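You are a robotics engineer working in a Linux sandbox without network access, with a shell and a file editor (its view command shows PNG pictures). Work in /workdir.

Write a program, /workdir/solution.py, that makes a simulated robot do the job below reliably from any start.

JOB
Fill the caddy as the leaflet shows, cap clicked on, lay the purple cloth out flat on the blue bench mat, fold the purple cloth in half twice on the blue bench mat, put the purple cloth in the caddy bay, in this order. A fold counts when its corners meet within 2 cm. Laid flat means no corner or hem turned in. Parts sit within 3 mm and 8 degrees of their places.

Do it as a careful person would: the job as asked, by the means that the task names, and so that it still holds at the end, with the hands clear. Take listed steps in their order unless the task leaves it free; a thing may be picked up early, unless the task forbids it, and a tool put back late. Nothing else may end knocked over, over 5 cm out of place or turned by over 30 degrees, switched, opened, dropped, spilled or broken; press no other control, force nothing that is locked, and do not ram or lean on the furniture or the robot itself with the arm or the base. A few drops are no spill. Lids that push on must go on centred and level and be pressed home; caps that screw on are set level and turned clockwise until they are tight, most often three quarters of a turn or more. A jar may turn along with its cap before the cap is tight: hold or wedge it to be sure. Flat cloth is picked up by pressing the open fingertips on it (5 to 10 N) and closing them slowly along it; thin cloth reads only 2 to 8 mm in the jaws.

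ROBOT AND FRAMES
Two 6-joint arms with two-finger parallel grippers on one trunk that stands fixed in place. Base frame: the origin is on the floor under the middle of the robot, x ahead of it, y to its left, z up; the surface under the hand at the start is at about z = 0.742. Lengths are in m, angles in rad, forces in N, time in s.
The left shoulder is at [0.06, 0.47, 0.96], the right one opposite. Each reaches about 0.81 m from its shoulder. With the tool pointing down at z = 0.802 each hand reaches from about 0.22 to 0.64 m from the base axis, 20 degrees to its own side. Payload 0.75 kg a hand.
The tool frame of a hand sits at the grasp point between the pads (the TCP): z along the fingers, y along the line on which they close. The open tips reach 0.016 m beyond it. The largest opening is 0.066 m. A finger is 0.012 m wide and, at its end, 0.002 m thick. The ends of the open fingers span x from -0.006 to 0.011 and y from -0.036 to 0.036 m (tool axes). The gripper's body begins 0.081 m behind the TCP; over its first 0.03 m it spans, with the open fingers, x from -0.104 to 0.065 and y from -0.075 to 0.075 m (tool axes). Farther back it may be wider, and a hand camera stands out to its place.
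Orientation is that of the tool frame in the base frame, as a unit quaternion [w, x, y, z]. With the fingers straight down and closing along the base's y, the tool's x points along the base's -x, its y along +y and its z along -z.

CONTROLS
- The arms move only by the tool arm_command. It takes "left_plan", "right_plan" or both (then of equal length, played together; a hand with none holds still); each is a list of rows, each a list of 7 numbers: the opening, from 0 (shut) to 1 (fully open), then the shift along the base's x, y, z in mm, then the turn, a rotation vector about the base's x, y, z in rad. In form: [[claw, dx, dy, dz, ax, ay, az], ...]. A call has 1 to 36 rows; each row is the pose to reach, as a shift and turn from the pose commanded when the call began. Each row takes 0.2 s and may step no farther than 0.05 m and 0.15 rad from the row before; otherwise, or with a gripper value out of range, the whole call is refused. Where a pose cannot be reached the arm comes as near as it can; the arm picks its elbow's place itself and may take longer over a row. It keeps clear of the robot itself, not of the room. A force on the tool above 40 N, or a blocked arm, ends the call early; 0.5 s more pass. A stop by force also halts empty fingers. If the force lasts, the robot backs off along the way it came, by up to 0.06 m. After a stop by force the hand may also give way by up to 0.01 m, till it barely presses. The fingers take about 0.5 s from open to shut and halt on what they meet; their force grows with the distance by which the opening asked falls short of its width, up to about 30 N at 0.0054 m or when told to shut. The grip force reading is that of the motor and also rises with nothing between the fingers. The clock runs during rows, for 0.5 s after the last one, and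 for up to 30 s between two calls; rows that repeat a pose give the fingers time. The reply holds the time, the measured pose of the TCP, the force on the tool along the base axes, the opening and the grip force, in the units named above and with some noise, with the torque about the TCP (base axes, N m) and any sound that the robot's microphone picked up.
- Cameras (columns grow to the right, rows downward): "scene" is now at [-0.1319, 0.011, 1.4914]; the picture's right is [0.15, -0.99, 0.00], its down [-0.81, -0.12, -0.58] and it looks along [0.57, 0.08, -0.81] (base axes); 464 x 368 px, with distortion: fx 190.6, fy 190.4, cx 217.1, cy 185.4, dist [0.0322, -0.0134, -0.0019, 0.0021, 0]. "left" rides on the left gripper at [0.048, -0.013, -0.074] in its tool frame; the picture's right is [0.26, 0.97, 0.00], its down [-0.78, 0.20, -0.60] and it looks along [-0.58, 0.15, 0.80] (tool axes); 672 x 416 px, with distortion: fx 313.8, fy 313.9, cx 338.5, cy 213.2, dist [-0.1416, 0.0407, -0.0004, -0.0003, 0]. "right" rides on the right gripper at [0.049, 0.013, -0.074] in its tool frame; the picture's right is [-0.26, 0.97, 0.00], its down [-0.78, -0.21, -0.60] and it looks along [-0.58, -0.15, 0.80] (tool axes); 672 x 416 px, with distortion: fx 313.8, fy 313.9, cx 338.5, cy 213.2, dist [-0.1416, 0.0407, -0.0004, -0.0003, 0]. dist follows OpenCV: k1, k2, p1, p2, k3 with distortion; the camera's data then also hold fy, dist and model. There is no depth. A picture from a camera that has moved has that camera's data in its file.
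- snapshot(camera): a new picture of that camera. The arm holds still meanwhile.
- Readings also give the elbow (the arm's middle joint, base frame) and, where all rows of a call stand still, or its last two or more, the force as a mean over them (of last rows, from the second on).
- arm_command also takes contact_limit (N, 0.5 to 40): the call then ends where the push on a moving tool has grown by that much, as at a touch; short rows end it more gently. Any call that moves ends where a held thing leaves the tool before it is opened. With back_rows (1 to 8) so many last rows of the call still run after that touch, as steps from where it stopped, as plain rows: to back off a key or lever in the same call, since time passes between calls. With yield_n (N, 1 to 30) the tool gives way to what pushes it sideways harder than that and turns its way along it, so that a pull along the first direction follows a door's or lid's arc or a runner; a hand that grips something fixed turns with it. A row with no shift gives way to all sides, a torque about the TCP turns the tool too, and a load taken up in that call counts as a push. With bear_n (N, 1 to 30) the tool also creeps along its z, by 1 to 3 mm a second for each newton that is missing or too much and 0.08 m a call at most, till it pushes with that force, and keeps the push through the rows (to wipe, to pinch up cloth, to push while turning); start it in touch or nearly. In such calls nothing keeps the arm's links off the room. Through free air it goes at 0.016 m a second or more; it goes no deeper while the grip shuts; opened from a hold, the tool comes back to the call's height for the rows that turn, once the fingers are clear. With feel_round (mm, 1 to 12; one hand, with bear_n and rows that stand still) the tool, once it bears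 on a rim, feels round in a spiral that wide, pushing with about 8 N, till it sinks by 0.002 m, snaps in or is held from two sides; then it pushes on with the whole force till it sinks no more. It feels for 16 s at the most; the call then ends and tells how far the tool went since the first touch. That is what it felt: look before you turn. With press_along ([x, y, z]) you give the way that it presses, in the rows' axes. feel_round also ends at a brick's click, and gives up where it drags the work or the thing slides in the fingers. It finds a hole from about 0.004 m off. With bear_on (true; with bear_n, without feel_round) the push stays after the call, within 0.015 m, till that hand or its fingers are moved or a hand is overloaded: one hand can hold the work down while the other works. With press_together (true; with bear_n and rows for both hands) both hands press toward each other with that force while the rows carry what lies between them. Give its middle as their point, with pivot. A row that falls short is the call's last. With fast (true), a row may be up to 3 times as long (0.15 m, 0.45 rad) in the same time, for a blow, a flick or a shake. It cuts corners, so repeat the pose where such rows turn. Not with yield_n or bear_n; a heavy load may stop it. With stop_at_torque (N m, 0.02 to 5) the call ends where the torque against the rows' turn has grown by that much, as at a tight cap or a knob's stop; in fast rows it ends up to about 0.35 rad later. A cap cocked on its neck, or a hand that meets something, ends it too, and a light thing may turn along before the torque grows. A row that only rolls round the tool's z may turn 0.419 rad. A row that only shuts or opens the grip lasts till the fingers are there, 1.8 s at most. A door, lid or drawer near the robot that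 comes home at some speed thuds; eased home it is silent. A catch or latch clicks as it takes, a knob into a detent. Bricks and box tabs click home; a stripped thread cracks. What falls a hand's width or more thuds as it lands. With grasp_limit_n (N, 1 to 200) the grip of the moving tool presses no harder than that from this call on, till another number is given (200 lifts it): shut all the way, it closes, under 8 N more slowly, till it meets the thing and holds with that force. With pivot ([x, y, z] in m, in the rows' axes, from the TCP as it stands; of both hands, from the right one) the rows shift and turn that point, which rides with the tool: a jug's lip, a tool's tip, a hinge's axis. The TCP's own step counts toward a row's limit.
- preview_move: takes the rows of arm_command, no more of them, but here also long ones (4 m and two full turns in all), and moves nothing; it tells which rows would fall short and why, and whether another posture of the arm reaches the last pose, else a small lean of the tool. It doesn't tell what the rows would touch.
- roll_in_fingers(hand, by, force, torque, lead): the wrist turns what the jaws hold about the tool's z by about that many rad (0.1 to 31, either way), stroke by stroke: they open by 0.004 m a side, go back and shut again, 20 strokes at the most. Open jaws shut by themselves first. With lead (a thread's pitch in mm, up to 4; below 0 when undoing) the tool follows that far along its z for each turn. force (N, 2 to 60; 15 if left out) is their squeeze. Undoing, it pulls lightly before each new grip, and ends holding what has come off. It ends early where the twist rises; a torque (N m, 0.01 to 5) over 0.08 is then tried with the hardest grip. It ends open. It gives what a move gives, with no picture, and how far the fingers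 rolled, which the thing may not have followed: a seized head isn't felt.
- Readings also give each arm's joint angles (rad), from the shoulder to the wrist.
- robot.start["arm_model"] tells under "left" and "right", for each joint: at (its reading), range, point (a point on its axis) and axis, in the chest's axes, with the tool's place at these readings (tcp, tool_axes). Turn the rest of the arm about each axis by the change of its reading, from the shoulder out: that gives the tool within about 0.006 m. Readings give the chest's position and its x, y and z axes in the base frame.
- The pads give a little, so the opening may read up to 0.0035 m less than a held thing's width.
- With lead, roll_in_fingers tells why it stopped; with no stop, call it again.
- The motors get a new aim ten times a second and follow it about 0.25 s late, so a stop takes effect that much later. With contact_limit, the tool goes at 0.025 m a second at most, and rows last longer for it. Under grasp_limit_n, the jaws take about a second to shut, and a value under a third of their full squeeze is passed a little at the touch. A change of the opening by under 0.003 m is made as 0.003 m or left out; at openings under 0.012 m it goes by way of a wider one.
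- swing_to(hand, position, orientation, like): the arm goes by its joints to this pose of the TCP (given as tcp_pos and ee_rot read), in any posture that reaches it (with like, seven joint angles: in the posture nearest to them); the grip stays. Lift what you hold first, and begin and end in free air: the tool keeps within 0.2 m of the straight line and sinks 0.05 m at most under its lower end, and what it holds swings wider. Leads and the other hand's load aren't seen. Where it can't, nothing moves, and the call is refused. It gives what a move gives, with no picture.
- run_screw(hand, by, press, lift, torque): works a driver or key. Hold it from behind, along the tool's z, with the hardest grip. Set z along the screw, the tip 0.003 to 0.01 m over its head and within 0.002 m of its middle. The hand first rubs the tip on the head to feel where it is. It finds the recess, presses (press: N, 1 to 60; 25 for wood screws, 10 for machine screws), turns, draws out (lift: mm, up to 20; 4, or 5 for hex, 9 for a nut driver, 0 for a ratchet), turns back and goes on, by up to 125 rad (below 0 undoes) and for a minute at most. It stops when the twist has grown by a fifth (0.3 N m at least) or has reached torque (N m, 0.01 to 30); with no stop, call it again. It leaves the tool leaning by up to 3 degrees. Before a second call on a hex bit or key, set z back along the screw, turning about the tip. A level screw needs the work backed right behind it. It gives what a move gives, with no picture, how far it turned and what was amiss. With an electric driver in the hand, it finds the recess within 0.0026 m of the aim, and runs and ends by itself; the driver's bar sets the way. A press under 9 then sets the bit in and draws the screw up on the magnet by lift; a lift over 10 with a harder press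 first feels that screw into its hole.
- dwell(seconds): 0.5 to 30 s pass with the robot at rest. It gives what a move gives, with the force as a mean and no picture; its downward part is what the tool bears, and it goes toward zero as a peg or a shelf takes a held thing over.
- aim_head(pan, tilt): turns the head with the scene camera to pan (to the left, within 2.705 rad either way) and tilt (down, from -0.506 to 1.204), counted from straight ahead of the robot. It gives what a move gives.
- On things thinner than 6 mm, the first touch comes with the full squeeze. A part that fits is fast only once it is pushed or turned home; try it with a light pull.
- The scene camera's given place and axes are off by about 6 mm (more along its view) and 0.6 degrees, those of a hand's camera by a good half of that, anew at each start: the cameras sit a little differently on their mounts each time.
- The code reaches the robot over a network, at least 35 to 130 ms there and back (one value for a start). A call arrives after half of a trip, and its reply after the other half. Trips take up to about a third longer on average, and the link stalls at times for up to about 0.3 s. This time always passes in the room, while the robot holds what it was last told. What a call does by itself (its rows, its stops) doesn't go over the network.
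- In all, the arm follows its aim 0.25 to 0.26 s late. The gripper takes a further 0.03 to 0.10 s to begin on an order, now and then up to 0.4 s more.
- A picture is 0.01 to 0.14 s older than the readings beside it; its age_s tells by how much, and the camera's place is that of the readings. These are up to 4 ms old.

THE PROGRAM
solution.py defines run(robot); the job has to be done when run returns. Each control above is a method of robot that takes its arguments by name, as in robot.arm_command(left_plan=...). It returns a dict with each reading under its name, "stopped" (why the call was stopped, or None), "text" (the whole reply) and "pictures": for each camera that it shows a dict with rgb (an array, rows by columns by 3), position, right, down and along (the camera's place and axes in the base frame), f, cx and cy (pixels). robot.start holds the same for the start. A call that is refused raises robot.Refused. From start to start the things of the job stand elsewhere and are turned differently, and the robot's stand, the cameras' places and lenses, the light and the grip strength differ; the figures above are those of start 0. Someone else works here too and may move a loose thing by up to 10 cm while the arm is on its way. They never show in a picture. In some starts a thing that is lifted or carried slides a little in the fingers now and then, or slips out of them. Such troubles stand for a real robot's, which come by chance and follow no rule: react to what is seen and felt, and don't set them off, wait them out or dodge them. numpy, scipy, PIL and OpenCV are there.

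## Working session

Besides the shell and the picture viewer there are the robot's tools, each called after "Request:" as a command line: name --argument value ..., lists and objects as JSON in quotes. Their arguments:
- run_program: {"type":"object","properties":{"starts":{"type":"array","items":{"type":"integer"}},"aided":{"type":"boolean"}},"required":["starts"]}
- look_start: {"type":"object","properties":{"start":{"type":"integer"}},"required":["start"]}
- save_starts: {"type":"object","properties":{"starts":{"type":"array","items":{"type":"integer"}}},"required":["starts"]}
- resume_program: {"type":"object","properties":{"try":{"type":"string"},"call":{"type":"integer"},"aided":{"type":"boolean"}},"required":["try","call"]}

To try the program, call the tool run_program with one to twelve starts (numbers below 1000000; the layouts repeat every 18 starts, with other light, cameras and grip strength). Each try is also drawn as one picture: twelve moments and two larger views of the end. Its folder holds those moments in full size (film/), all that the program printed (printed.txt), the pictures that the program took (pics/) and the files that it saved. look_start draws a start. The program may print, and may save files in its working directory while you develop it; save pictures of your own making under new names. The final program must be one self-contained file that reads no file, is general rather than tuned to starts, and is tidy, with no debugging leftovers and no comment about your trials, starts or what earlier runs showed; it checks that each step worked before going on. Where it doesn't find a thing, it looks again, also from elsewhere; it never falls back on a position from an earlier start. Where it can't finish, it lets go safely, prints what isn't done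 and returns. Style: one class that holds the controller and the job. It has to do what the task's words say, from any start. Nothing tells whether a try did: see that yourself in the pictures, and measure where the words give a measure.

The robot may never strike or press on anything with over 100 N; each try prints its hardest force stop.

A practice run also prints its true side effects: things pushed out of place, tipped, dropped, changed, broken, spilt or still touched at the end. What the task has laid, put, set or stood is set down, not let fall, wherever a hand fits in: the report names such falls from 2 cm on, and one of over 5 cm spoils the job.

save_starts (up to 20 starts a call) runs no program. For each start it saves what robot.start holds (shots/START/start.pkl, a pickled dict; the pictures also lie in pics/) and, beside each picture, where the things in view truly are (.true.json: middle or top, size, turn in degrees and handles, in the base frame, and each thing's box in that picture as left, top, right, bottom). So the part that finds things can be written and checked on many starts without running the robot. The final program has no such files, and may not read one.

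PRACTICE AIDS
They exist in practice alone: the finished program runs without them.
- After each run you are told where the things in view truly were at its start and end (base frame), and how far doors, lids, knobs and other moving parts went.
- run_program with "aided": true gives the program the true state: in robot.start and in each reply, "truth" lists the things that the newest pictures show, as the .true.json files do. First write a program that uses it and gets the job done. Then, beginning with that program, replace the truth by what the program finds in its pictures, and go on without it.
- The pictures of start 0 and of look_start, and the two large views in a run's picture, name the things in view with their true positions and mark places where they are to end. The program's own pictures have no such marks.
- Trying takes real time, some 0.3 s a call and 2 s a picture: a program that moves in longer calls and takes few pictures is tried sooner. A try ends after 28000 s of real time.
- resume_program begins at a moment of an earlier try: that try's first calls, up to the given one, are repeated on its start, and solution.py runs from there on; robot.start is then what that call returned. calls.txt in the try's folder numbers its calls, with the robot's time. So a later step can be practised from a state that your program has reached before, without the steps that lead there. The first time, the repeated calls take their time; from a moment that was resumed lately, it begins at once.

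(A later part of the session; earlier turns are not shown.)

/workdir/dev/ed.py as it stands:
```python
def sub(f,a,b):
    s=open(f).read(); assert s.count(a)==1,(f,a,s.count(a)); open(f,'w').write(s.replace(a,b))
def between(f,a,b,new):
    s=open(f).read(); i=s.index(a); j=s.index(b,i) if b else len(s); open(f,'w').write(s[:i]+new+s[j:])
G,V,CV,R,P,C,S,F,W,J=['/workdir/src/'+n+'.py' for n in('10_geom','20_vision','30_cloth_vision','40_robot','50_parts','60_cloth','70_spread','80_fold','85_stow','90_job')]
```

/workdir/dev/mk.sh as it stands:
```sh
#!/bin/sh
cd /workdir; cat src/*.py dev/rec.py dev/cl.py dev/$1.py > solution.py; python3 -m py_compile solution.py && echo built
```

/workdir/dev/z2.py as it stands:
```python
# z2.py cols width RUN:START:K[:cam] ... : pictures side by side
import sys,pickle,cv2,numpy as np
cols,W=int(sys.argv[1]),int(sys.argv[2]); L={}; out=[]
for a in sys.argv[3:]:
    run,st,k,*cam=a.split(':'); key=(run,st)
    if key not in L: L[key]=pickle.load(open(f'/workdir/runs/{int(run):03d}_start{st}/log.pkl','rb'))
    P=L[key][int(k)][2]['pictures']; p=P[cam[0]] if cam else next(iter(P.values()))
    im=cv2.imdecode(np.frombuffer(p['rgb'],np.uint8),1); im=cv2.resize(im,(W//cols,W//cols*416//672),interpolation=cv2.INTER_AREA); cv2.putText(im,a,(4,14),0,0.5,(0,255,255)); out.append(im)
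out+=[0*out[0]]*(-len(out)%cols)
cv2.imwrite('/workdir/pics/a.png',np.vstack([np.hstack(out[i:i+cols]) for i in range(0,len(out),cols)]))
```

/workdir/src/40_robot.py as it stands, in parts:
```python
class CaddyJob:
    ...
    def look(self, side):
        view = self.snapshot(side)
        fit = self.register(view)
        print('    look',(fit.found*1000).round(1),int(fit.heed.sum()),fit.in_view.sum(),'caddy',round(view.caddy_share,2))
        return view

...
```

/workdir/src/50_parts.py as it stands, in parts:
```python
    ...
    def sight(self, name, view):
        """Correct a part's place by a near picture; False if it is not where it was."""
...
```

```bash
cd /workdir && cat src/50_parts.py
```

```text
    # ------------------------------------------------------------ finding the caddy's parts

    def free_feet(self):
        """The places on the mat where a part can stand."""
        feet = carry(self.landmark("mat"), lattice((*-MAT_HALF, 0), (2 * MAT_HALF[0], 0, 0), (0, 2 * MAT_HALF[1], 0), spacing=0.003))
        return feet[(outside(self.landmark("caddy"), CADDY_HALF, feet[:, :2]) > 0.005) & self.clear_of_leaflet(feet)]

    def clear_of_leaflet(self, points):
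        return outside(self.leaflet @ frame((LEAFLET_FOOT / 2, 0, 0)), (LEAFLET_FOOT / 2, LEAFLET_HALF), points[:, :2]) > 0

    def floor(self, points):
        """The points of the bench, the bay's floor or the foam that lie under these."""
        local = carry(np.linalg.inv(self.landmark("caddy")), points)
        heights = np.all(np.abs(local[..., :2]) < CADDY_HALF, -1) * np.where(local[..., 0] > FOAM_NEAR, FOAM_HEIGHT, FLOOR_HEIGHT)
        return points + UP * (heights - local[..., 2])[..., None]

    def likely_places(self, views, name, anywhere):
        """Feet and axes at which the pictures show a part's colour: standing on the mat, or fallen anywhere too."""
        radii, heights, _ = profile_of(name)
        colour, level = MARKS[name]

        def marked(points, front=0.0):
            shown, seen = 0.0, 0.0
            for view in views:
                pixels, apart = project(view, points + front * unit((view.pose[:3, 3] - points) * (1, 1, 0))), 1.0
                if name == "cap":
                    around = sample(view.rgb[..., 1], project(view, points[:, None] + 0.021 * bearing(np.arange(8) * np.pi / 4)))
                    apart = np.mean(around < 0.96 * sample(view.rgb[..., 1], pixels)[:, None], 1) > 0.7
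                shown, seen = shown + apart * sample(view.maps[colour] * view.clear, pixels), seen + sample(view.clear, pixels)
            return shown > 0.3 + 0.2 * seen
        feet = self.free_feet()
        if anywhere:
            feet = self.floor(ground_grid((TRUNK_FRONT + 0.04, -0.75), (0.85, 0.25), 0.004).reshape(-1, 3))
            feet = feet[self.clear_of_leaflet(feet)]
        standing = feet[marked(feet + UP * level, 0.8 * radii[0])]
        places = [(standing, np.tile(UP, (len(standing), 1)))]
        if anywhere:
            for slope in (0,) if name == "cap" else (0, -0.22, 0.22):
                marks = feet + UP * (radii[0] + slope * (level - heights[-1] * (slope < 0)))
                marks = marks[marked(marks) & ((outside(self.landmark("caddy"), CADDY_HALF, marks[:, :2]) < 0.1) | (slope == 0))]
                for axis in unit(bearing(np.arange(0, np.pi, 0.26) if name == "cap" else np.arange(0, 2 * np.pi, 0.13)) + UP * slope):
                    places.append((marks - level * axis, np.tile(axis, (len(marks), 1))))
        feet, axes = (np.vstack(column) for column in zip(*places))
        cores = feet[:, None] + axes[:, None] * np.arange(0.006, heights[-1] - 0.005, 0.008)[:, None]
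        room = cKDTree(carry(self.landmark("caddy"), caddy_points())).query(cores, distance_upper_bound=0.02)[0].min(1, initial=1)
        feet, axes = feet[room > 0.6 * radii[0]], axes[room > 0.6 * radii[0]]
        if anywhere and (name != "cap" or "bottle" in self.seated):
            return np.vstack([feet, self.seat(name)[:3, 3]]), np.vstack([axes, UP])
        return feet, axes

    def find_parts(self, views, names, anywhere=False):
        """Note where the pictures show these parts; returns the names of those found."""
        found = []
        if anywhere:
            views = [hide(view, carry(self.leaflet, leaflet_points()[::7]), 5) for view in views]
        for name in [name for name in self.parts if name not in names] + [name for name in PROFILES if name in names]:
            if name in names:
                shown = views
                for wall in caddy_walls() if anywhere and name in ("cap", "tube") else ():
                    shown = [hide(view, carry(self.landmark("caddy"), wall)) for view in shown]
                feet, axes = self.likely_places(shown, name, anywhere)
                scores = part_likeness(shown, name, feet, axes) - 0.3 * np.abs(axes[:, 2]) * (axes[:, 2] < 0.9)
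                scores -= 0.2 * (outside(self.landmark("mat"), MAT_HALF, feet[:, :2]) > 0) * (name == "cap")
                for place in self.mistaken:
                    scores -= 0.3 * (np.linalg.norm(feet - place, axis=1) < 0.035)
                print('    find',name,len(feet),scores.max(initial=0).round(2),*((feet[scores.argmax()],axes[scores.argmax()]) if len(feet) else ()))
                if scores.max(initial=0) < 0.5:
                    continue
                foot, axis = feet[scores.argmax()], axes[scores.argmax()]
                self.parts[name] = frame(foot, turn(UP * heading_of(axis)) @ turn((0, np.arccos(min(axis[2], 1)), 0)))
                found.append(name)
            views = [hide(view, carry(self.parts[name], part_points(name))) for view in views]
        return found

    def search(self, name):
        """Look over the bench again for a part, and for the others that are not in their places yet."""
        views, loose = [], [part for part in PROFILES if part not in self.seated]
        self.parts.pop(name, None)
        shoulder = self.arms["right"].points[0]
        around = [tool_pose(above(shoulder + reach * bearing(heading), 0.24), heading, lean)
                  for reach, lean, way in ((0.3, 0.0, 1), (0.52, 0.3, -1)) for heading in (-0.3, 0.3, 0.8, 1.25)[::way]]
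        for pose in around + self.lookouts():
            if self.clearance(self.obstacles(arm="left"), hand_points(OPENING), [pose]) > 0.02:
                self.travel("right", pose, grip=1.0)
                views.append(self.look("right"))
        if name not in self.find_parts(views, loose, anywhere=True):
            raise Trouble(f"the {name} is not to be seen")

    def sight(self, name, view):
        """Correct a part's place by a near picture; False if it is not where it was."""
        pose, middle, fits = self.parts[name], frame(UP * profile_of(name)[1][-1] / 2), []
        lying = abs(pose[2, 2]) < 0.7
        if name == "cap" or not lying:
            start = frame(self.floor((pose @ middle)[:3, 3])) if lying else pose
            fits.append(fit_part(view, name, [start], (0.005, 0.005, 0.001, 0.004, 0.004)))
        if name == "cap" or lying:
            start = pose @ middle @ frame(axes=turn((0, 0 if lying else np.pi / 2, 0)))
            swings = (0, 0.4, -0.4, 0.8, -0.8, 1.2, -1.2, 1.6) if name == "cap" else (0, 0.15, -0.15)
            fits.append(fit_part(view, name, [start @ frame(axes=turn((swing, 0, 0))) @ np.linalg.inv(middle) for swing in swings],
                                 (0.0015, 0.005, 0.005, 0.1, 0.04)))
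        fit = max(fits, key=lambda other: other.support)
        likeness = part_likeness([view], name, fit.pose[None, :3, 3], fit.pose[None, :3, 2])[0]
        print('    sight',name,(fit.found*1000).round(1),round(fit.support,2),round(likeness,2))
        if fit.support < 0.15 or likeness < 0.38:
            return False
        found = self.tool(view.camera) @ np.linalg.inv(view.tool) @ fit.pose
        if abs(found[2, 2]) > 0.7:
            inverted = name == "cap" and shows_hollow(view, fit.pose)
            axes = pose[:3, :3] if pose[2, 2] * (1 - 2 * inverted) > 0.7 else turn((0, np.pi * inverted, 0))
            found = frame((found @ middle)[:3, 3], axes) @ np.linalg.inv(middle)
        self.parts[name] = found
        return True

    # ------------------------------------------------------------ taking and setting down parts

    def seat(self, name):
        """Where a part belongs."""
        if name == "cap":
            return self.parts["bottle"] @ frame(UP * CAP_SEAT)
        return self.landmark("caddy") @ frame((*SOCKETS[name][:2], FLOOR_HEIGHT))

    def off_floor(self, pose):
        """A tool's pose, raised as far as it takes to keep the fingertips out of the floor."""
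        tips = carry(pose, FINGER_EDGE[1:3] * (1, 0, 1))
        return shifted(pose, UP * max((self.floor(tips) - tips)[:, 2].max(), 0))

    def free_spot(self, name):
        """A place on the mat, handy for the right arm, with nothing near it."""
        feet = self.free_feet()[::23]
        others = [carry(pose, part_points(part)) for part, pose in self.parts.items() if part != name]
        room = self.obstacles(name).query(feet)[0] + 0.03
        room = np.minimum(room, cKDTree(np.vstack(others)).query(feet)[0]) if others else room
        room = np.min([room, 0.06 - outside(self.landmark("mat"), MAT_HALF, feet[:, :2]), feet[:, 0] - TRUNK_FRONT - 0.05], 0)
        stretch = np.abs(np.linalg.norm((feet - self.arms["right"].points[0])[:, :2], axis=1) - 0.45)
        return feet[np.argmax(np.minimum(room, 0.16) - 0.7 * np.maximum(stretch, 0.05))]

    def plan_setting(self, name, in_hand, spot, obstacles):
        """How awkward it is to set a held part down at a spot, upright if it can be, and the tool's pose for that."""
        radii, heights, _ = profile_of(name)
        points, natural, options = hand_points(2 * radii[0] + 0.016), self.heading("right", spot), [(9.0, 0, None)]
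        ways = [(0.0, swing) for swing in np.arange(-3, 3.1, 0.3)] + list(product((-np.pi / 2, np.pi / 2), repeat=2))
        for tilt, swing in ways:
            foot = spot + (UP * radii[0] + np.sign(tilt) * heights[-1] / 2 * bearing(natural + swing)) * (tilt != 0)
            pose = self.off_floor(pose_to_hold(in_hand, foot, natural + swing, tilt))
            effort = np.arccos(np.clip(-pose[2, 2], -1, 1)) + 0.05 * abs(swing) + 2 * (tilt != 0)
            way = [shifted(pose, UP * 0.04), pose, pose @ frame(-UP * STAND_OFF)]
            if effort < min(options)[0] and pose[2, 2] < -0.45 and self.reaches("right", *way) and self.clearance(obstacles, points, way) > 0.006:
                options.append((effort, len(options), pose))
        return min(options)[::2]

    def grasps(self, name):
        """The tool's poses that might take a part, each with how awkward it is."""
        pose, natural = self.parts[name], self.heading("right", self.parts[name][:3, 3])
        point = carry(pose, UP * GRIP_HEIGHTS[name])
        if pose[2, 2] > 0.7:
            return [(abs(lean - 0.15) + 0.5 * abs(swing), tool_pose(point, natural + swing, lean))
                    for swing in np.arange(-2.4, 2.5, 0.15) for lean in np.arange(-0.3, 0.8, 0.15)]
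        if pose[2, 2] < -0.7:
            stances = product([point], natural + np.arange(-1.6, 1.7, 0.4), (-0.75, -0.6, 0.6, 0.75))
        else:
            points = [point] if name == "cap" else [point, point - 0.02 * pose[:3, 2]]
            stances = product(points, heading_of(pose[:3, 2]) + np.array([0, np.pi]), np.arange(-0.8, 0.85, 0.1))
        poses = [self.off_floor(tool_pose(*stance)) for stance in stances]
        spot, obstacles = self.free_spot(name), self.obstacles(name)
        options = [(self.plan_setting(name, np.linalg.inv(grasp) @ pose, spot, obstacles)[0], grasp)
                   for grasp in poses if self.reaches("right", grasp)]
        return [(2 * effort + 60 * abs(aside), grasp @ frame((0, aside, 0)))
                for effort, grasp in options for aside in (0, 0.007, -0.007, 0.015, -0.015)]

    def plan_grasp(self, name, *ignored):
        """The handiest grasp of a part: the room that it leaves the hand, and its pose."""
        obstacles, points = self.obstacles(name, *ignored), hand_points(opening_for(name))
        firm, best = self.obstacles(name, "caddy", *ignored), (-2.0, -1.0, None)
        for effort, grasp in sorted(self.grasps(name), key=lambda option: option[0]):
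            if best[0] > 0.02 - 0.003 * effort:
                break
            way = [grasp @ frame(-UP * STAND_OFF), grasp, shifted(grasp, UP * 0.045)]
            room = self.clearance(obstacles, points, way) if self.reaches("right", *way) else -1.0
            if -1 < room < 0.005 and self.parts[name][2, 2] < 0.7 and grasp[2, 2] < -0.94:
                wedged = [(firm, points), (obstacles, points[points[:, 2] < -0.03]), (obstacles, points[points[:, 2] > 0.012])]
                room = min(0.005, *(self.clearance(*pair, way, 0.004) for pair in wedged)) - 0.001
            merit = np.minimum(room, (0.006, 0.014)).sum() - 0.003 * effort
            if room > -1 and merit > best[0]:
                best = merit, room, grasp
                chosen = round(effort,2), grasp[:3,2].round(2)
        print('    grasp',name,round(best[1],3),*(chosen if best[2] is not None else ()))
        return best[1:]

    def pick(self, name, crowded=False):
        """Take a part and lift it off the mat, if need be after moving another out of the way."""
        opening = opening_for(name) / OPENING
        for _ in range(10):
            if name not in self.parts:
                self.search(name)
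            if self.in_place(name):
                return
            room, grasp = self.plan_grasp(name)
            others = [part for part in self.parts if part != name and part not in self.seated]
            if room < 0.008 and not crowded and self.plan_grasp(name, *others)[0] > room + 0.004:
                self.pick(max(others, key=lambda part: self.plan_grasp(name, part)[0]
                              - 0.02 * np.linalg.norm((self.parts[part] - self.parts[name])[:2, 3])), crowded=True)
                self.set_aside()
                continue
            if room < 0.001:
                self.mistaken.append(self.parts.pop(name)[:3, 3])
                continue
            planned = self.parts[name]
            self.travel("right", grasp @ frame(-UP * STAND_OFF), grip=opening)
            view = self.look("right")
            if not self.sight(name, view):
                if planned[2, 2] < 0.7:
                    self.mistaken.append(planned[:3, 3])
                if not self.find_parts([view], [name]):
                    self.search(name)
                continue
            change = np.abs(difference(planned, self.parts[name]))
            if change[:3].max() > 0.012 or change[3:].max() > 0.3:
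                continue
            grip = np.linalg.inv(planned) @ grasp
            grasp = self.off_floor(self.parts[name] @ grip)
            self.go("right", grasp @ frame(-UP * STAND_OFF * 0.7), grasp, step=0.015, free=False)
            planned = self.parts[name]
            if self.sight(name, self.look("right")) and self.parts[name][:3, 2] @ planned[:3, 2] > 0.9:
                grasp = self.off_floor(self.parts[name] @ grip)
                print('    miss',(difference(self.tool("right"),grasp)*1000).round(1))
                if np.linalg.norm((grasp - self.tool("right"))[:3, 3]) > 0.0025:
                    self.go("right", grasp, free=False)
                self.set_grip("right", 0.0)
                if -0.006 < self.gap("right") - 2 * profile_of(name)[0][0] < 0.0005:
                    in_hand = np.linalg.inv(self.tool("right")) @ self.parts[name]
                    self.held = name, centred(in_hand)
                    self.go("right", shifted(self.tool("right"), UP * 0.045), step=0.015)
                    return
                self.set_grip("right", opening)
            self.go("right", self.tool("right") @ frame(-UP * STAND_OFF), step=0.02)
        raise Trouble(f"could not take the {name}")

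    def in_place(self, name):
        """Whether a part that was last seen stands in its socket."""
        return name != "cap" and np.abs((self.parts[name] - self.seat(name))[:3, 2:] / (0.14, 0.004)).max() < 1

    def sight_held(self, view):
        """Find how the held part sits in the fingers; it may have slid along itself or swung between the pads."""
        name, in_hand = self.held[0], squared(self.held[1])
        for swings in ((0,), (0, -0.15, 0.15, -0.3, 0.3, -0.5, 0.5)):
            starts = [view.tool @ frame(axes=turn((0, swing, 0))) @ in_hand @ frame(UP * slide)
                      for swing in swings for slide in (0, 0.007, -0.007, -0.014, -0.021, -0.028)]
            fit = fit_part(view, name, starts, (0.003, 0.0015, 0.003, 0.015, 0.04))
            if fit.support > 0.22:
                break
        print('    held',name,((np.linalg.inv(view.tool @ in_hand)@fit.pose)[:3,3]*1000).round(1),round(fit.support,2),fit.in_view.sum(),len(starts))
        self.held = name, np.linalg.inv(view.tool) @ fit.pose

    def set_aside(self):
        """Set the held part down at a free spot, upright if the grasp allows it."""
        name = self.held[0]
        spot, obstacles = self.free_spot(name), self.obstacles(name)
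        pose = self.plan_setting(name, self.held[1], spot, obstacles)[1]
        if pose is None:
            raise Trouble(f"no place to set the {name} down")
        self.travel("right", shifted(pose, UP * 0.035))
        self.sight_held(self.look("right"))
        better = self.plan_setting(name, self.held[1], spot, obstacles)[1]
        pose = better if better is not None and np.abs(difference(pose, better)).max() < 0.5 else pose
        self.go("right", shifted(pose, UP * 0.006), shifted(pose, -UP * 0.002), step=0.006, free=False)
        left = self.tool("right") @ self.held[1]
        lying = left[2, 2] < 0.7
        self.let_go(frame(above(left[:2, 3], lying * profile_of(name)[0][0]),
                          turn(UP * heading_of(left[:2, 2])) @ turn((0, lying * np.pi / 2, 0))))

    def let_go(self, pose):
        """Leave the held part at a pose and draw the hand back."""
        self.parts[self.held[0]], self.held = pose, None
        self.set_grip("right", (self.gap("right") + 0.016) / OPENING)
        self.go("right", self.tool("right") @ frame(-UP * STAND_OFF), step=0.02)

    # ------------------------------------------------------------ filling the caddy

    def hold(self, foot, heading, tilt=0.0):
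        return pose_to_hold(self.held[1], foot, heading, tilt)

    def plan_fitting(self, name):
        """The heading at which the hand has most room to put the held part on its seat."""
        seat, tilt = self.seat(name)[:3, 3], 0.0 if name == "cap" else TILT
        obstacles, points = self.obstacles(name, "bottle" if name == "cap" else name), hand_points(self.gap("right") + 0.012)
        options = []
        for swing in np.arange(-1.5, 1.6, 0.25):
            heading = self.heading("right", seat) + swing
            way = [self.hold(seat + UP * height, heading, tilt * share)
                   for height, share in ((0.055, 1), (0.018, 1), (0.012, 0), (0, 0))]
            if self.reaches("right", *way):
                options.append((min(self.clearance(obstacles, points, way), 0.014) - 0.003 * abs(swing), heading))
        if not options:
            raise Trouble(f"the place of the {name} is out of reach")
        print('    fitting',name,round(max(options)[0],3),round(max(options)[1]-self.heading("right", seat),2))
        return max(options)[1]

    def foot(self):
        """Where the held part's foot is."""
        return (self.tool("right") @ self.held[1])[:3, 3]

    def aim(self, name):
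        """Look at the held part and its seat; returns the seat's point as the arm's readings place it."""
        view = self.look("right")
        self.sight_held(view)
        if name == "cap":
            self.sight("bottle", hide(view, carry(view.tool @ self.held[1], part_points("cap")), 4))
            return self.seat(name)[:3, 3]
        return (self.tool("right") @ np.linalg.inv(view.tool) @ self.seat(name))[:3, 3]

    def line_up(self, name, offsets, heading, tilt):
        """Bring the held part's foot to these offsets from its seat, looking before each; returns the seat's point."""
        for offset in offsets:
            seat = self.aim(name)
            self.go("right", self.hold(seat + offset, heading, tilt), step=0.008)
        for _ in range(3):
            print('    off',((self.foot()-seat-offset)*1000).round(1))
            if np.linalg.norm((self.foot() - seat - offset)[:2]) < 0.0015:
                break
            self.go("right", self.hold(seat + offset, heading, tilt))
        return seat

    def push_down(self, force):
        """Press straight down with a force, by leading each joint as far as its motor gives under it."""
        arm = self.arms["right"]
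        torques = -force * chain(arm, arm.angles)[1][2]
        goal = arm.angles + torques / STIFFNESS + np.sign(torques) * DEAD_BAND * (np.abs(torques) > 0.5)
        return self.send({"right": np.linspace(arm.command, goal, 4)[[1, 2, 3, 3]]})

    def caddy_moved(self):
        """Whether the caddy has left its place; if so, find it anew."""
        if self.look("right").caddy_share > 0.2:
            return False
        self.park("right")
        self.belief[33:] = self.find_landmark(self.snapshot("scene"), "caddy")[0] + self.head_error
        self.unsettle(0.006)
        for pose in self.lookouts()[2::-1]:
            self.travel("right", pose)
            self.look("right")
        return True

    def insert(self, name):
        """Dip the held part's foot into its socket edge first, right it and push it home; False if it does not go in."""
        heading, depth = self.plan_fitting(name), FOAM_HEIGHT - FLOOR_HEIGHT
        ahead, mouth = bearing(heading), UP * (depth + SOCKETS[name][2] * TILT)
        self.travel("right", self.hold(self.seat(name)[:3, 3] + mouth + UP * 0.03, heading, TILT))
        if self.caddy_moved():
            return False
        seat = self.line_up(name, [mouth + 0.0025 * ahead + UP * height for height in (0.016, 0.005)], heading, TILT)
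        self.go("right", self.hold(seat + mouth + 0.0025 * ahead - UP * 0.003, heading, TILT), step=0.004, free=False)
        dipped = UP * (self.foot() - seat)[2]
        print('    dip',((self.foot()-seat-mouth)*1000).round(1))
        for offset, tilt in ((dipped - 0.002 * ahead, TILT), (mouth - 0.001 * ahead - UP * 0.007, TILT),
                             (UP * (depth - 0.011), 0.0)):
            self.go("right", self.hold(seat + offset, heading, tilt), step=0.004, free=False)
            print('    step',((self.foot()-seat-offset)*1000).round(1))
        self.unsettle()
        if self.foot()[2] < seat[2] + depth - 0.005:
            seat = self.aim(name)
            self.go("right", self.hold(seat - UP * 0.003, heading), step=0.008, free=False)
            print('    down',((self.foot()-seat)*1000).round(1))
            self.unsettle()
            miss = self.aim(name) - self.foot()
            print('    miss',(miss*1000).round(1))
            if np.linalg.norm(miss) < 0.005:
                return True
        self.go("right", shifted(self.tool("right"), UP * 0.04), step=0.015)
        return False

    def click_cap(self):
        """Set the held cap on the bottle and press till it snaps; False if it does not."""
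        heading = self.plan_fitting("cap")
        self.travel("right", self.hold(self.seat("cap")[:3, 3] + UP * 0.05, heading))
        seat = self.line_up("cap", [UP * 0.032, UP * 0.018], heading, 0.0)
        for height in (0.009, 0.0):
            self.go("right", self.hold(seat + UP * height, heading), step=0.004, free=False)
            print('    step',((self.foot()-seat-UP*height)*1000).round(1))
        snapped = False
        for force in (12, 18, 24, 30, 35):
            if snapped or self.foot()[2] > seat[2] + 0.008:
                break
            self.push_down(force)
            snapped = "snap" in self.reading["text"]
            print('    pressed',force,((self.foot()-seat)*1000).round(1),self.reading['right_contact_force'],snapped)
        self.push_down(0)
        self.unsettle()
        if not snapped:
            self.go("right", shifted(self.tool("right"), UP * 0.04), step=0.015)
        return snapped

    def fit_in(self, name):
        """Put a part into its socket, or the cap onto the bottle, and see that it is there."""
        for _ in range(9):
            try:
                self.pick(name)
                if self.held and self.parts[name][2, 2] < 0.7:
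                    self.set_aside()
                    continue
                if self.held:
                    if not any(self.click_cap() if name == "cap" else self.insert(name) for _ in range(3)):
                        self.set_aside()
                        continue
                    self.let_go(self.seat(name))
                    if not self.sight(name, self.look("right")):
                        del self.parts[name]
                        continue
            except Slipped:
                print('    SLIPPED')
                self.go("right", shifted(self.tool("right"), UP * 0.05))
                continue
            self.seated.append(name)
            return
        raise Trouble(f"the {name} does not go into its place")
```

```bash
cd /workdir && grep -n -B2 "sight cap" runs/122_start310/log.txt | grep snapshot | head -2; K=$(grep -B2 "sight cap" runs/122_start310/log.txt | grep -o "#[0-9]* snapshot" | head -2 | tr -d '#a-z ' | sed 's/^/122:310:/'); python3 dev/z2.py 2 1344 $K; sed -n '/^def colour_maps/,/^def [a-z]/p;/^def part_likeness/,/^def [a-z]/p' src/20_vision.py
```

```text
71-  #37 snapshot {'camera': 'right'}
76-  #39 snapshot {'camera': 'right'}
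def colour_maps(rgb):
    """How much each pixel looks like each of the job's colours, from 0 to 1."""
    red, green, blue = np.moveaxis(np.log(rgb + 8), -1, 0)
    value = rgb.max(-1)
    cool, leafy = blue - red, green - (red + blue) / 2
    on_mat = (cool > 0.48) & (np.abs(leafy + 0.025) < 0.095) & (value > 45)
    if on_mat.mean() > 0.01:
        value = value * 118 / np.median(value[on_mat])
    grey = ramp(np.abs(cool), 0.42, 0.28) * ramp(np.abs(leafy), 0.16, 0.09)
    return {
        "mat": ramp(cool, 0.33, 0.48) * ramp(leafy, -0.20, -0.12) * ramp(leafy, 0.14, 0.07) * ramp(value, 30, 45),
        "purple": ramp(leafy, -0.10, -0.18) * ramp(blue - green, 0.15, 0.3) * ramp(red - green, -0.12, -0.02),
        "azure": ramp(cool, 0.6, 0.85) * ramp(leafy, 0.05, 0.13),
        "green": ramp(leafy, 0.2, 0.35) * ramp(green - blue, 0.1, 0.25),
        "orange": ramp(-cool, 0.55, 0.85) * ramp(green - blue, 0.15, 0.35),
        "light": grey * ramp(value, 65, 95),
        "dark": grey * ramp(value, 105, 80),
        "any": np.ones_like(value),
    }


def segment(start, end, spacing, trim=0.0):
def part_likeness(views, name, feet, axes):
    """How much the pictures look like a part with its foot and axis at each of these places, up to 1."""
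    radii, heights, colours = profile_of(name)
    levels = np.linspace(0.004, heights[-1] - 0.004, max(int(heights[-1] / 0.012), 3))
    total, seen = 0.0, 0.0
    for view in views:
        across = unit(np.cross(axes, view.pose[:3, 3] - feet))
        front = np.cross(across, axes)
        top, gap = feet + heights[-1] * axes, 0.005
        probes = [(colours[0], feet + radii[0] * front + [[gap * axes], [-gap * axes]]),
                  (colours[-1], top + [[-gap * axes], [(gap * axes - radii[-1] * front)]])]
        for level in levels:
            radius, centre = np.interp(level, heights, radii), feet + level * axes
            for side in (across, -across):
                probes.append((colours[np.searchsorted(heights, level) - 1],
                               centre + [[radius * (0.6 * side + 0.8 * front)], [(radius + gap) * side]]))
        for colour, points in probes:
            pixels = project(view, points[:, 0])
            (inside, outside), clear = sample(view.maps[colour], pixels), sample(view.clear, pixels).min(0)
            if colour == "light":
                outside = outside * ramp(np.abs(np.diff(np.log(sample(view.rgb[..., 1], pixels) + 8), axis=0))[0], 0.16, 0.05)
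            total, seen = total + clear * inside * (1 - 0.7 * outside), seen + clear
    return total / (seen + 0.3 * len(probes))


def fit_part(view, name, poses, spread):
```

View /workdir/pics/a.png

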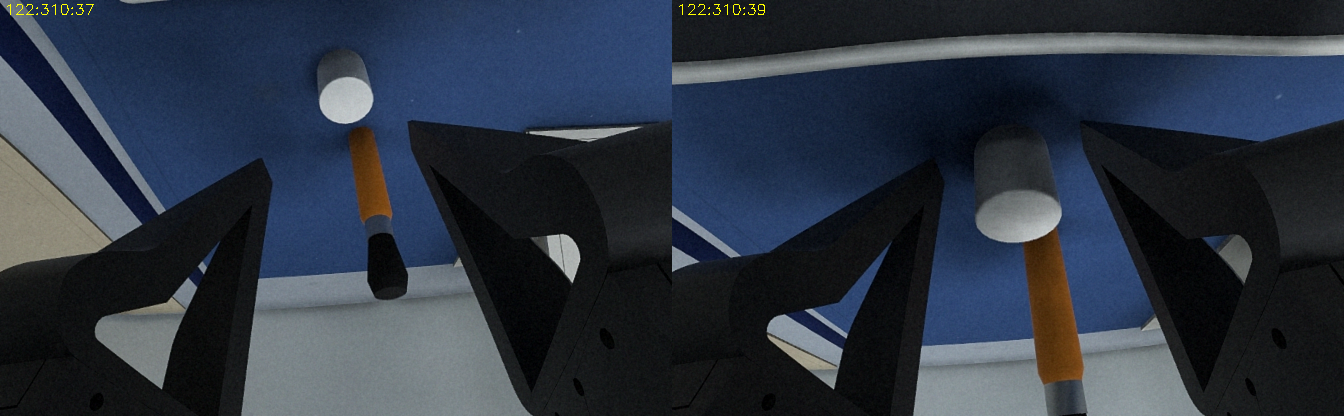

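```bash
cd /workdir && grep -H "^    sight" runs/*/log.txt | awk '{s=$(NF-1); l=$NF; if (l<0.42 || s<0.17) print $1,$3,s,l}' | sed 's/runs\///; s/\/log.txt://' | awk '{k=$1" "$2; a[k]=a[k]" ("$3","$4")"; n[k]++} END{for(k in a) print k, n[k], substr(a[k],1,70)}' | sort | tail -32; grep -h "^    held" runs/122_start310/log.txt | wc -l;  sed -n '/^def fit_part/,$p' src/20_vision.py | head -50
```

```text
007_start0 brush 1  (0.05,0.14)
007_start0 tube 1  (0.06,0.13)
007_start14 bottle 2  (0.42,0.41) (0.07,0.15)
007_start14 brush 1  (0.02,0.0)
007_start14 tube 1  (0.04,0.11)
088_start14 bottle 1  (0.43,0.4)
089_start10 bottle 1  (0.54,0.35)
089_start13 bottle 9  (0.07,0.26) (0.05,0.15) (0.04,0.31) (0.05,0.11) (0.04,0.34) (0.06,0.1
090_start113 bottle 1  (0.39,0.39)
090_start116 bottle 3  (0.36,0.41) (0.36,0.38) (0.38,0.32)
090_start120 bottle 1  (0.43,0.41)
090_start13 bottle 2  (0.45,0.35) (0.45,0.31)
090_start16 bottle 2  (0.29,0.05) (0.27,0.24)
090_start16 tube 3  (0.24,0.36) (0.32,0.2) (0.13,0.59)
090_start6 bottle 2  (0.4,0.4) (0.39,0.31)
091_start117 cap 2  (0.0,0.0) (0.0,0.0)
093_start120 bottle 2  (0.05,0.16) (0.09,0.24)
099_start200 bottle 2  (0.45,0.37) (0.41,0.4)
099_start202 cap 3  (0.44,0.38) (0.45,0.37) (0.46,0.39)
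099_start203 bottle 1  (0.1,0.53)
099_start204 bottle 1  (0.07,0.37)
099_start205 bottle 2  (0.45,0.41) (0.42,0.35)
122_start310 cap 10  (0.32,0.13) (0.39,0.21) (0.4,0.12) (0.36,0.17) (0.37,0.22) (0.39,0.12
4
def fit_part(view, name, poses, spread):
    """The best fit of a part's outline from several poses, the likeliest first; the spread is along and about its own axes."""
    fits = []
    for pose in poses:
        edges = part_edges(name, carry(np.linalg.inv(pose), view.pose[:3, 3]))
        fit = fit_edges(view, lambda change: outline_pixels(view, edges, pose @ nudge(np.eye(4), np.r_[change, 0])),
                        edges.colours, np.diag(spread) ** 2)
        fit.pose, fit.support = pose @ nudge(np.eye(4), np.r_[fit.found, 0]), fit.heed.sum() / max(fit.in_view.sum(), 40)
        fits.append(fit)
    return max(fits, key=lambda fit: fit.heed.sum() * (1.25 if fit is fits[0] else 1))


def shows_hollow(view, pose):
    """Whether the upper end of a standing cap is its open one, darker within than at its rim."""
    radii, heights, _ = profile_of("cap")
    top, around = max(carry(pose, heights[:, None] * UP), key=lambda end: end[2]), bearing(np.arange(24) * np.pi / 12)
    within, rim = (np.median(sample(view.rgb[..., 1], project(view, top + radius * around))) for radius in (0.006, radii[0] - 0.001))
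    print('    hollow',round(within/rim,2))
    return within < 0.88 * rim
```

```bash
cd /workdir && python3 - <<'E'
exec(open('/workdir/dev/ed.py').read())
sub(P,"if fit.support < 0.15 or likeness < 0.38:","if fit.support < (0.15 if likeness > 0.38 else 0.3):")
sub(P,'''            if self.sight(name, self.look("right")) and self.parts[name][:3, 2] @ planned[:3, 2] > 0.9:
''','''            self.sight(name, self.look("right"))
            if self.parts[name][:3, 2] @ planned[:3, 2] > 0.9:
''')
E
sh dev/mk.sh e5; cat dev/e5.py dev/ps.sh | cut -c1-200
```

```text
built
def main(r):
    job=CaddyJob(r); r.job=job
    job.survey(); tparts(r,'start')
    for n in ('bottle','cap','tube','brush'):
        print('ACT',n); job.fit_in(n); tparts(r,n)
    job.travel('right',job.lookouts()[0]); job.look('right'); tparts(r,'end')
#!/bin/sh
# ps.sh RUN : parts summary
for f in /workdir/runs/$(printf %03d $1)_start*/log.txt; do echo "$(basename $(dirname $f)) fit=$(grep -c '    fitting' $f) grasps=$(grep -c '    grasp' $f) find=$(grep -c '    find' $f) pressed=$(gre
```

Request:
run_program --starts '[301,302,303,304,306,308,309]' --aided true

```text
start 301: the program ran to its end; ended at 178 s after 103 calls; force stops 0; side effects: none; picture: runs/123_start301/film.png
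truly, at the start (base frame, m): screen cleaner bottle middle [0.531, -0.405, 0.791], turned -111.0 degrees; swab tube middle [0.381, -0.279, 0.784], turned 59.0 degrees; dust brush middle [0.522, -0.5, 0.793], turned -109.0 degrees; spray cap middle [0.593, -0.559, 0.756], turned -141.0 degrees; purple cloth middle [0.331, 0.155, 0.757], its own corners [[0.37, 0.212, 0.742], [0.291, 0.171, 0.741], [0.262, 0.057, 0.749], [0.446, 0.16, 0.741]], 26% lying open; blue bench mat top [0.455, -0.25, 0.742], turned -90.0 degrees; caddy bay top [0.301, -0.435, 0.746], turned -90.0 degrees; cleaning caddy middle [0.335, -0.435, 0.757], turned -90.0 degrees; leaflet middle [0.637, -0.143, 0.875], turned -96.0 degrees
truly, at the end (base frame, m): screen cleaner bottle middle [0.432, -0.377, 0.795], turned -120.0 degrees; swab tube middle [0.43, -0.437, 0.788], turned 76.0 degrees; dust brush middle [0.43, -0.497, 0.797], turned -94.0 degrees; spray cap middle [0.432, -0.377, 0.834], turned -126.0 degrees; purple cloth middle [0.331, 0.155, 0.757], its own corners [[0.37, 0.212, 0.742], [0.291, 0.171, 0.741], [0.262, 0.057, 0.749], [0.446, 0.16, 0.741]], 26% lying open; blue bench mat top [0.455, -0.25, 0.742], turned -90.0 degrees; caddy bay top [0.296, -0.436, 0.746], turned -91.0 degrees; cleaning caddy middle [0.33, -0.436, 0.757], turned -91.0 degrees; red scrap tray middle [0.38, 0.47, 0.754], turned -90.0 degrees; grey bumper middle [0.314, 0.695, 0.771], turned -90.0 degrees; phone bezel middle [0.38, 0.695, 0.77], turned -90.0 degrees; cracked display middle [0.38, 0.695, 0.768], turned -90.0 degrees; rugged phone body middle [0.38, 0.695, 0.763], turned -90.0 degrees; orange bumper middle [0.446, 0.695, 0.771], turned -90.0 degrees; slim battery middle [0.53, -0.765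, 0.756], turned -90.0 degrees; back cover middle [0.385, -0.855, 0.748], turned -95.0 degrees

start 302: the program ran to its end; ended at 163 s after 101 calls; force stops 0; side effects: none; picture: runs/123_start302/film.png
truly, at the start (base frame, m): screen cleaner bottle middle [0.588, -0.456, 0.791], turned 55.0 degrees; swab tube middle [0.4, -0.165, 0.784], turned -137.0 degrees; dust brush middle [0.623, -0.32, 0.793], turned -86.0 degrees; spray cap middle [0.539, -0.289, 0.756], turned -70.0 degrees; purple cloth middle [0.372, 0.242, 0.755], its own corners [[0.412, 0.306, 0.75], [0.341, 0.272, 0.741], [0.276, 0.137, 0.743], [0.492, 0.246, 0.741]], 32% lying open; blue bench mat top [0.455, -0.15, 0.742], turned -90.0 degrees; caddy bay top [0.301, -0.335, 0.746], turned -90.0 degrees; leaflet middle [0.581, -0.005, 0.875], turned -87.0 degrees; cleaning caddy middle [0.335, -0.335, 0.757], turned -90.0 degrees; slim battery middle [0.53, -0.665, 0.756], turned -90.0 degrees
truly, at the end (base frame, m): screen cleaner bottle middle [0.43, -0.277, 0.795], turned 82.0 degrees; swab tube middle [0.432, -0.338, 0.788], turned -131.0 degrees; dust brush middle [0.432, -0.398, 0.797], turned -75.0 degrees; spray cap middle [0.43, -0.277, 0.834], turned -63.0 degrees; purple cloth middle [0.372, 0.242, 0.755], its own corners [[0.412, 0.306, 0.75], [0.341, 0.272, 0.741], [0.276, 0.137, 0.743], [0.492, 0.246, 0.741]], 32% lying open; blue bench mat top [0.455, -0.15, 0.742], turned -90.0 degrees; caddy bay top [0.297, -0.338, 0.746], turned -90.0 degrees; cleaning caddy middle [0.331, -0.338, 0.757], turned -90.0 degrees; red scrap tray middle [0.38, 0.57, 0.754], turned -90.0 degrees; slim battery middle [0.53, -0.665, 0.756], turned -90.0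 degrees; back cover middle [0.385, -0.755, 0.748], turned -95.0 degrees; grey bumper middle [0.314, 0.795, 0.771], turned -90.0 degrees; phone bezel middle [0.38, 0.795, 0.77], turned -90.0 degrees; cracked display middle [0.38, 0.795, 0.768], turned -90.0 degrees; rugged phone body middle [0.38, 0.795, 0.763], turned -90.0 degrees

start 303: the program ran to its end; ended at 192 s after 103 calls; force stops 0; side effects: none; picture: runs/123_start303/film.png
truly, at the start (base frame, m): screen cleaner bottle middle [0.437, -0.096, 0.791], turned 176.0 degrees; swab tube middle [0.617, -0.427, 0.784], turned 80.0 degrees; dust brush middle [0.613, -0.305, 0.793], turned -84.0 degrees; spray cap middle [0.594, -0.363, 0.756], turned 103.0 degrees; purple cloth middle [0.396, 0.32, 0.758], its own corners [[0.428, 0.386, 0.745], [0.352, 0.325, 0.741], [0.337, 0.214, 0.741], [0.506, 0.327, 0.746]], 26% lying open; blue bench mat top [0.455, -0.15, 0.742], turned -90.0 degrees; caddy bay top [0.301, -0.335, 0.746], turned -90.0 degrees; cleaning caddy middle [0.335, -0.335, 0.757], turned -90.0 degrees; leaflet middle [0.663, -0.012, 0.875], turned -103.0 degrees
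truly, at the end (base frame, m): screen cleaner bottle middle [0.431, -0.278, 0.795], turned 159.0 degrees; swab tube middle [0.432, -0.338, 0.788], turned 125.0 degrees; dust brush middle [0.432, -0.397, 0.797], turned -104.0 degrees; spray cap middle [0.431, -0.278, 0.834], turned 162.0 degrees; purple cloth middle [0.396, 0.32, 0.758], its own corners [[0.428, 0.386, 0.745], [0.352, 0.325, 0.741], [0.337, 0.214, 0.741], [0.506, 0.327, 0.746]], 26% lying open; blue bench mat top [0.455, -0.15, 0.742], turned -90.0 degrees; caddy bay top [0.297, -0.337, 0.746], turned -90.0 degrees; cleaning caddy middle [0.331, -0.337, 0.757], turned -90.0 degrees; red scrap tray middle [0.38, 0.57, 0.754], turned -90.0 degrees; slim battery middle [0.53, -0.665, 0.756], turned -90.0 degrees; back cover middle [0.385, -0.755, 0.748], turned -95.0 degrees; grey bumper middle [0.314, 0.795, 0.771], turned -90.0 degrees; phone bezel middle [0.38, 0.795, 0.77], turned -90.0 degrees; cracked display middle [0.38, 0.795, 0.768], turned -90.0 degrees; rugged phone body middle [0.38, 0.795, 0.763], turned -90.0 degrees; orange bumper middle [0.446, 0.795, 0.771], turned -90.0 degrees

start 304: the program ran to its end; ended at 222 s after 126 calls; force stops 0; side effects: none; picture: runs/123_start304/film.png
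truly, at the start (base frame, m): screen cleaner bottle middle [0.549, -0.109, 0.791], turned -117.0 degrees; swab tube middle [0.661, -0.3, 0.784], turned -77.0 degrees; dust brush middle [0.616, -0.318, 0.793], turned -96.0 degrees; spray cap middle [0.627, -0.242, 0.756], turned -105.0 degrees; purple cloth middle [0.49, 0.391, 0.756], its own corners [[0.51, 0.469, 0.746], [0.453, 0.399, 0.741], [0.454, 0.267, 0.747], [0.608, 0.421, 0.741]], 28% lying open; blue bench mat top [0.555, -0.1, 0.742], turned -90.0 degrees; caddy bay top [0.401, -0.285, 0.746], turned -90.0 degrees; back cover middle [0.485, -0.705, 0.748], turned -95.0 degrees; phone frame middle [0.485, -0.805, 0.745], turned -86.0 degrees; main board middle [0.63, -0.705, 0.756], turned -90.0 degrees; charging board middle [0.63, -0.795, 0.756], turned -90.0 degrees; board rest middle [0.63, -0.705, 0.747], turned -90.0 degrees; slim battery middle [0.63, -0.615, 0.756], turned -90.0 degrees
truly, at the end (base frame, m): screen cleaner bottle middle [0.53, -0.229, 0.795], turned -127.0 degrees; swab tube middle [0.53, -0.289, 0.788], turned -50.0 degrees; dust brush middle [0.53, -0.348, 0.797], turned -112.0 degrees; spray cap middle [0.53, -0.229, 0.834], turned -109.0 degrees; purple cloth middle [0.49, 0.391, 0.756], its own corners [[0.51, 0.469, 0.746], [0.453, 0.399, 0.741], [0.454, 0.267, 0.747], [0.608, 0.421, 0.741]], 28% lying open; blue bench mat top [0.555, -0.1, 0.742], turned -90.0 degrees; caddy bay top [0.396, -0.288, 0.746], turned -90.0 degrees; cleaning caddy middle [0.43, -0.289, 0.757], turned -90.0 degrees; red scrap tray middle [0.48, 0.62, 0.754], turned -90.0 degrees; slim battery middle [0.63, -0.615, 0.756], turned -90.0 degrees; back cover middle [0.485, -0.705, 0.748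], turned -95.0 degrees

start 306: the program ran to its end; ended at 183 s after 106 calls; force stops 0; side effects: none; picture: runs/123_start306/film.png
truly, at the start (base frame, m): screen cleaner bottle middle [0.642, -0.187, 0.791], turned -162.0 degrees; swab tube middle [0.524, -0.137, 0.784], turned 7.0 degrees; dust brush middle [0.622, -0.36, 0.793], turned -84.0 degrees; spray cap middle [0.526, -0.056, 0.756], turned 154.0 degrees; purple cloth middle [0.463, 0.302, 0.757], its own corners [[0.501, 0.352, 0.741], [0.418, 0.321, 0.741], [0.394, 0.194, 0.751], [0.58, 0.312, 0.741]], 27% lying open; blue bench mat top [0.555, -0.1, 0.742], turned -90.0 degrees; caddy bay top [0.401, -0.285, 0.746], turned -90.0 degrees; back cover middle [0.485, -0.705, 0.748], turned -95.0 degrees; phone frame middle [0.485, -0.805, 0.745], turned -86.0 degrees; main board middle [0.63, -0.705, 0.756], turned -90.0 degrees; board rest middle [0.63, -0.705, 0.747], turned -90.0 degrees; charging board middle [0.63, -0.795, 0.756], turned -90.0 degrees; slim battery middle [0.63, -0.615, 0.756], turned -90.0 degrees
truly, at the end (base frame, m): screen cleaner bottle middle [0.531, -0.228, 0.795], turned -147.0 degrees; swab tube middle [0.532, -0.287, 0.788], turned 21.0 degrees; dust brush middle [0.531, -0.348, 0.797], turned -94.0 degrees; spray cap middle [0.531, -0.228, 0.834], turned -168.0 degrees; purple cloth middle [0.463, 0.302, 0.757], its own corners [[0.501, 0.352, 0.741], [0.418, 0.321, 0.741], [0.394, 0.194, 0.751], [0.58, 0.312, 0.741]], 27% lying open; blue bench mat top [0.555, -0.1, 0.742], turned -90.0 degrees; caddy bay top [0.397, -0.287, 0.746], turned -90.0 degrees; cleaning caddy middle [0.431, -0.287, 0.757], turned -90.0 degrees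; red scrap tray middle [0.48, 0.62, 0.754], turned -90.0 degrees; slim battery middle [0.63, -0.615, 0.756], turned -90.0 degrees; back cover middle [0.485, -0.705, 0.748], turned -95.0 degrees

start 308: the program ran to its end; ended at 18 s after 7 calls; force stops 0; side effects: none; picture: runs/123_start308/film.png
truly, at the start (base frame, m): screen cleaner bottle middle [0.666, -0.368, 0.791], turned 75.0 degrees; swab tube middle [0.611, -0.436, 0.784], turned -158.0 degrees; dust brush middle [0.513, -0.465, 0.793], turned -114.0 degrees; spray cap middle [0.558, -0.4, 0.756], turned -14.0 degrees; purple cloth middle [0.383, 0.35, 0.755], its own corners [[0.433, 0.406, 0.746], [0.349, 0.379, 0.741], [0.28, 0.267, 0.741], [0.486, 0.322, 0.741]], 26% lying open; blue bench mat top [0.455, -0.15, 0.742], turned -90.0 degrees; caddy bay top [0.301, -0.335, 0.746], turned -90.0 degrees; cleaning caddy middle [0.335, -0.335, 0.757], turned -90.0 degrees; leaflet middle [0.657, -0.084, 0.875], turned -105.0 degrees
truly, at the end (base frame, m): screen cleaner bottle middle [0.666, -0.368, 0.791], turned 75.0 degrees; swab tube middle [0.611, -0.436, 0.784], turned -158.0 degrees; spray cap middle [0.558, -0.4, 0.756], turned -14.0 degrees; purple cloth middle [0.383, 0.35, 0.755], its own corners [[0.433, 0.406, 0.746], [0.349, 0.379, 0.741], [0.28, 0.267, 0.741], [0.486, 0.322, 0.741]], 26% lying open; blue bench mat top [0.455, -0.15, 0.742], turned -90.0 degrees; caddy bay top [0.301, -0.335, 0.746], turned -90.0 degrees; leaflet middle [0.657, -0.084, 0.875], turned -105.0 degrees; red scrap tray middle [0.38, 0.57, 0.754], turned -90.0 degrees; cleaning caddy middle [0.335, -0.335, 0.757], turned -90.0 degrees; grey bumper middle [0.314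, 0.795, 0.771], turned -90.0 degrees; phone bezel middle [0.38, 0.795, 0.77], turned -90.0 degrees; cracked display middle [0.38, 0.795, 0.768], turned -90.0 degrees; rugged phone body middle [0.38, 0.795, 0.763], turned -90.0 degrees; orange bumper middle [0.446, 0.795, 0.771], turned -90.0 degrees
<run_path>.Trouble: the right arm was stopped on its way

start 309: the program ran to its end; ended at 167 s after 104 calls; force stops 0; side effects: none; picture: runs/123_start309/film.png
truly, at the start (base frame, m): screen cleaner bottle middle [0.497, -0.221, 0.791], turned -124.0 degrees; swab tube middle [0.463, -0.109, 0.784], turned 174.0 degrees; dust brush middle [0.633, -0.418, 0.793], turned -111.0 degrees; spray cap middle [0.602, -0.463, 0.756], turned 102.0 degrees; purple cloth middle [0.394, 0.218, 0.756], its own corners [[0.4, 0.283, 0.741], [0.35, 0.211, 0.741], [0.391, 0.088, 0.75], [0.49, 0.283, 0.741]], 27% lying open; blue bench mat top [0.505, -0.2, 0.742], turned -90.0 degrees; caddy bay top [0.351, -0.385, 0.746], turned -90.0 degrees; cleaning caddy middle [0.385, -0.385, 0.757], turned -90.0 degrees; leaflet middle [0.741, -0.175, 0.875], turned -93.0 degrees
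truly, at the end (base frame, m): screen cleaner bottle middle [0.48, -0.325, 0.795], turned -135.0 degrees; swab tube middle [0.48, -0.386, 0.788], turned 173.0 degrees; dust brush middle [0.48, -0.445, 0.797], turned -105.0 degrees; spray cap middle [0.48, -0.325, 0.834], turned 112.0 degrees; purple cloth middle [0.394, 0.218, 0.756], its own corners [[0.4, 0.283, 0.741], [0.35, 0.211, 0.741], [0.391, 0.088, 0.75], [0.49, 0.283, 0.741]], 27% lying open; blue bench mat top [0.505, -0.2, 0.742], turned -90.0 degrees; caddy bay top [0.345, -0.386, 0.746], turned -90.0 degrees; cleaning caddy middle [0.379, -0.386, 0.757], turned -90.0 degrees; red scrap tray middle [0.43, 0.52, 0.754], turned -90.0 degrees; grey bumper middle [0.364, 0.745, 0.771], turned -90.0 degrees; slim battery middle [0.58, -0.715, 0.756], turned -90.0 degrees; phone bezel middle [0.43, 0.745, 0.77], turned -90.0 degrees; back cover middle [0.435, -0.805, 0.748], turned -95.0 degrees; cracked display middle [0.43, 0.745, 0.768], turned -90.0 degrees; rugged phone body middle [0.43, 0.745, 0.763], turned -90.0 degrees; orange bumper middle [0.496, 0.745, 0.771], turned -90.0 degrees
```

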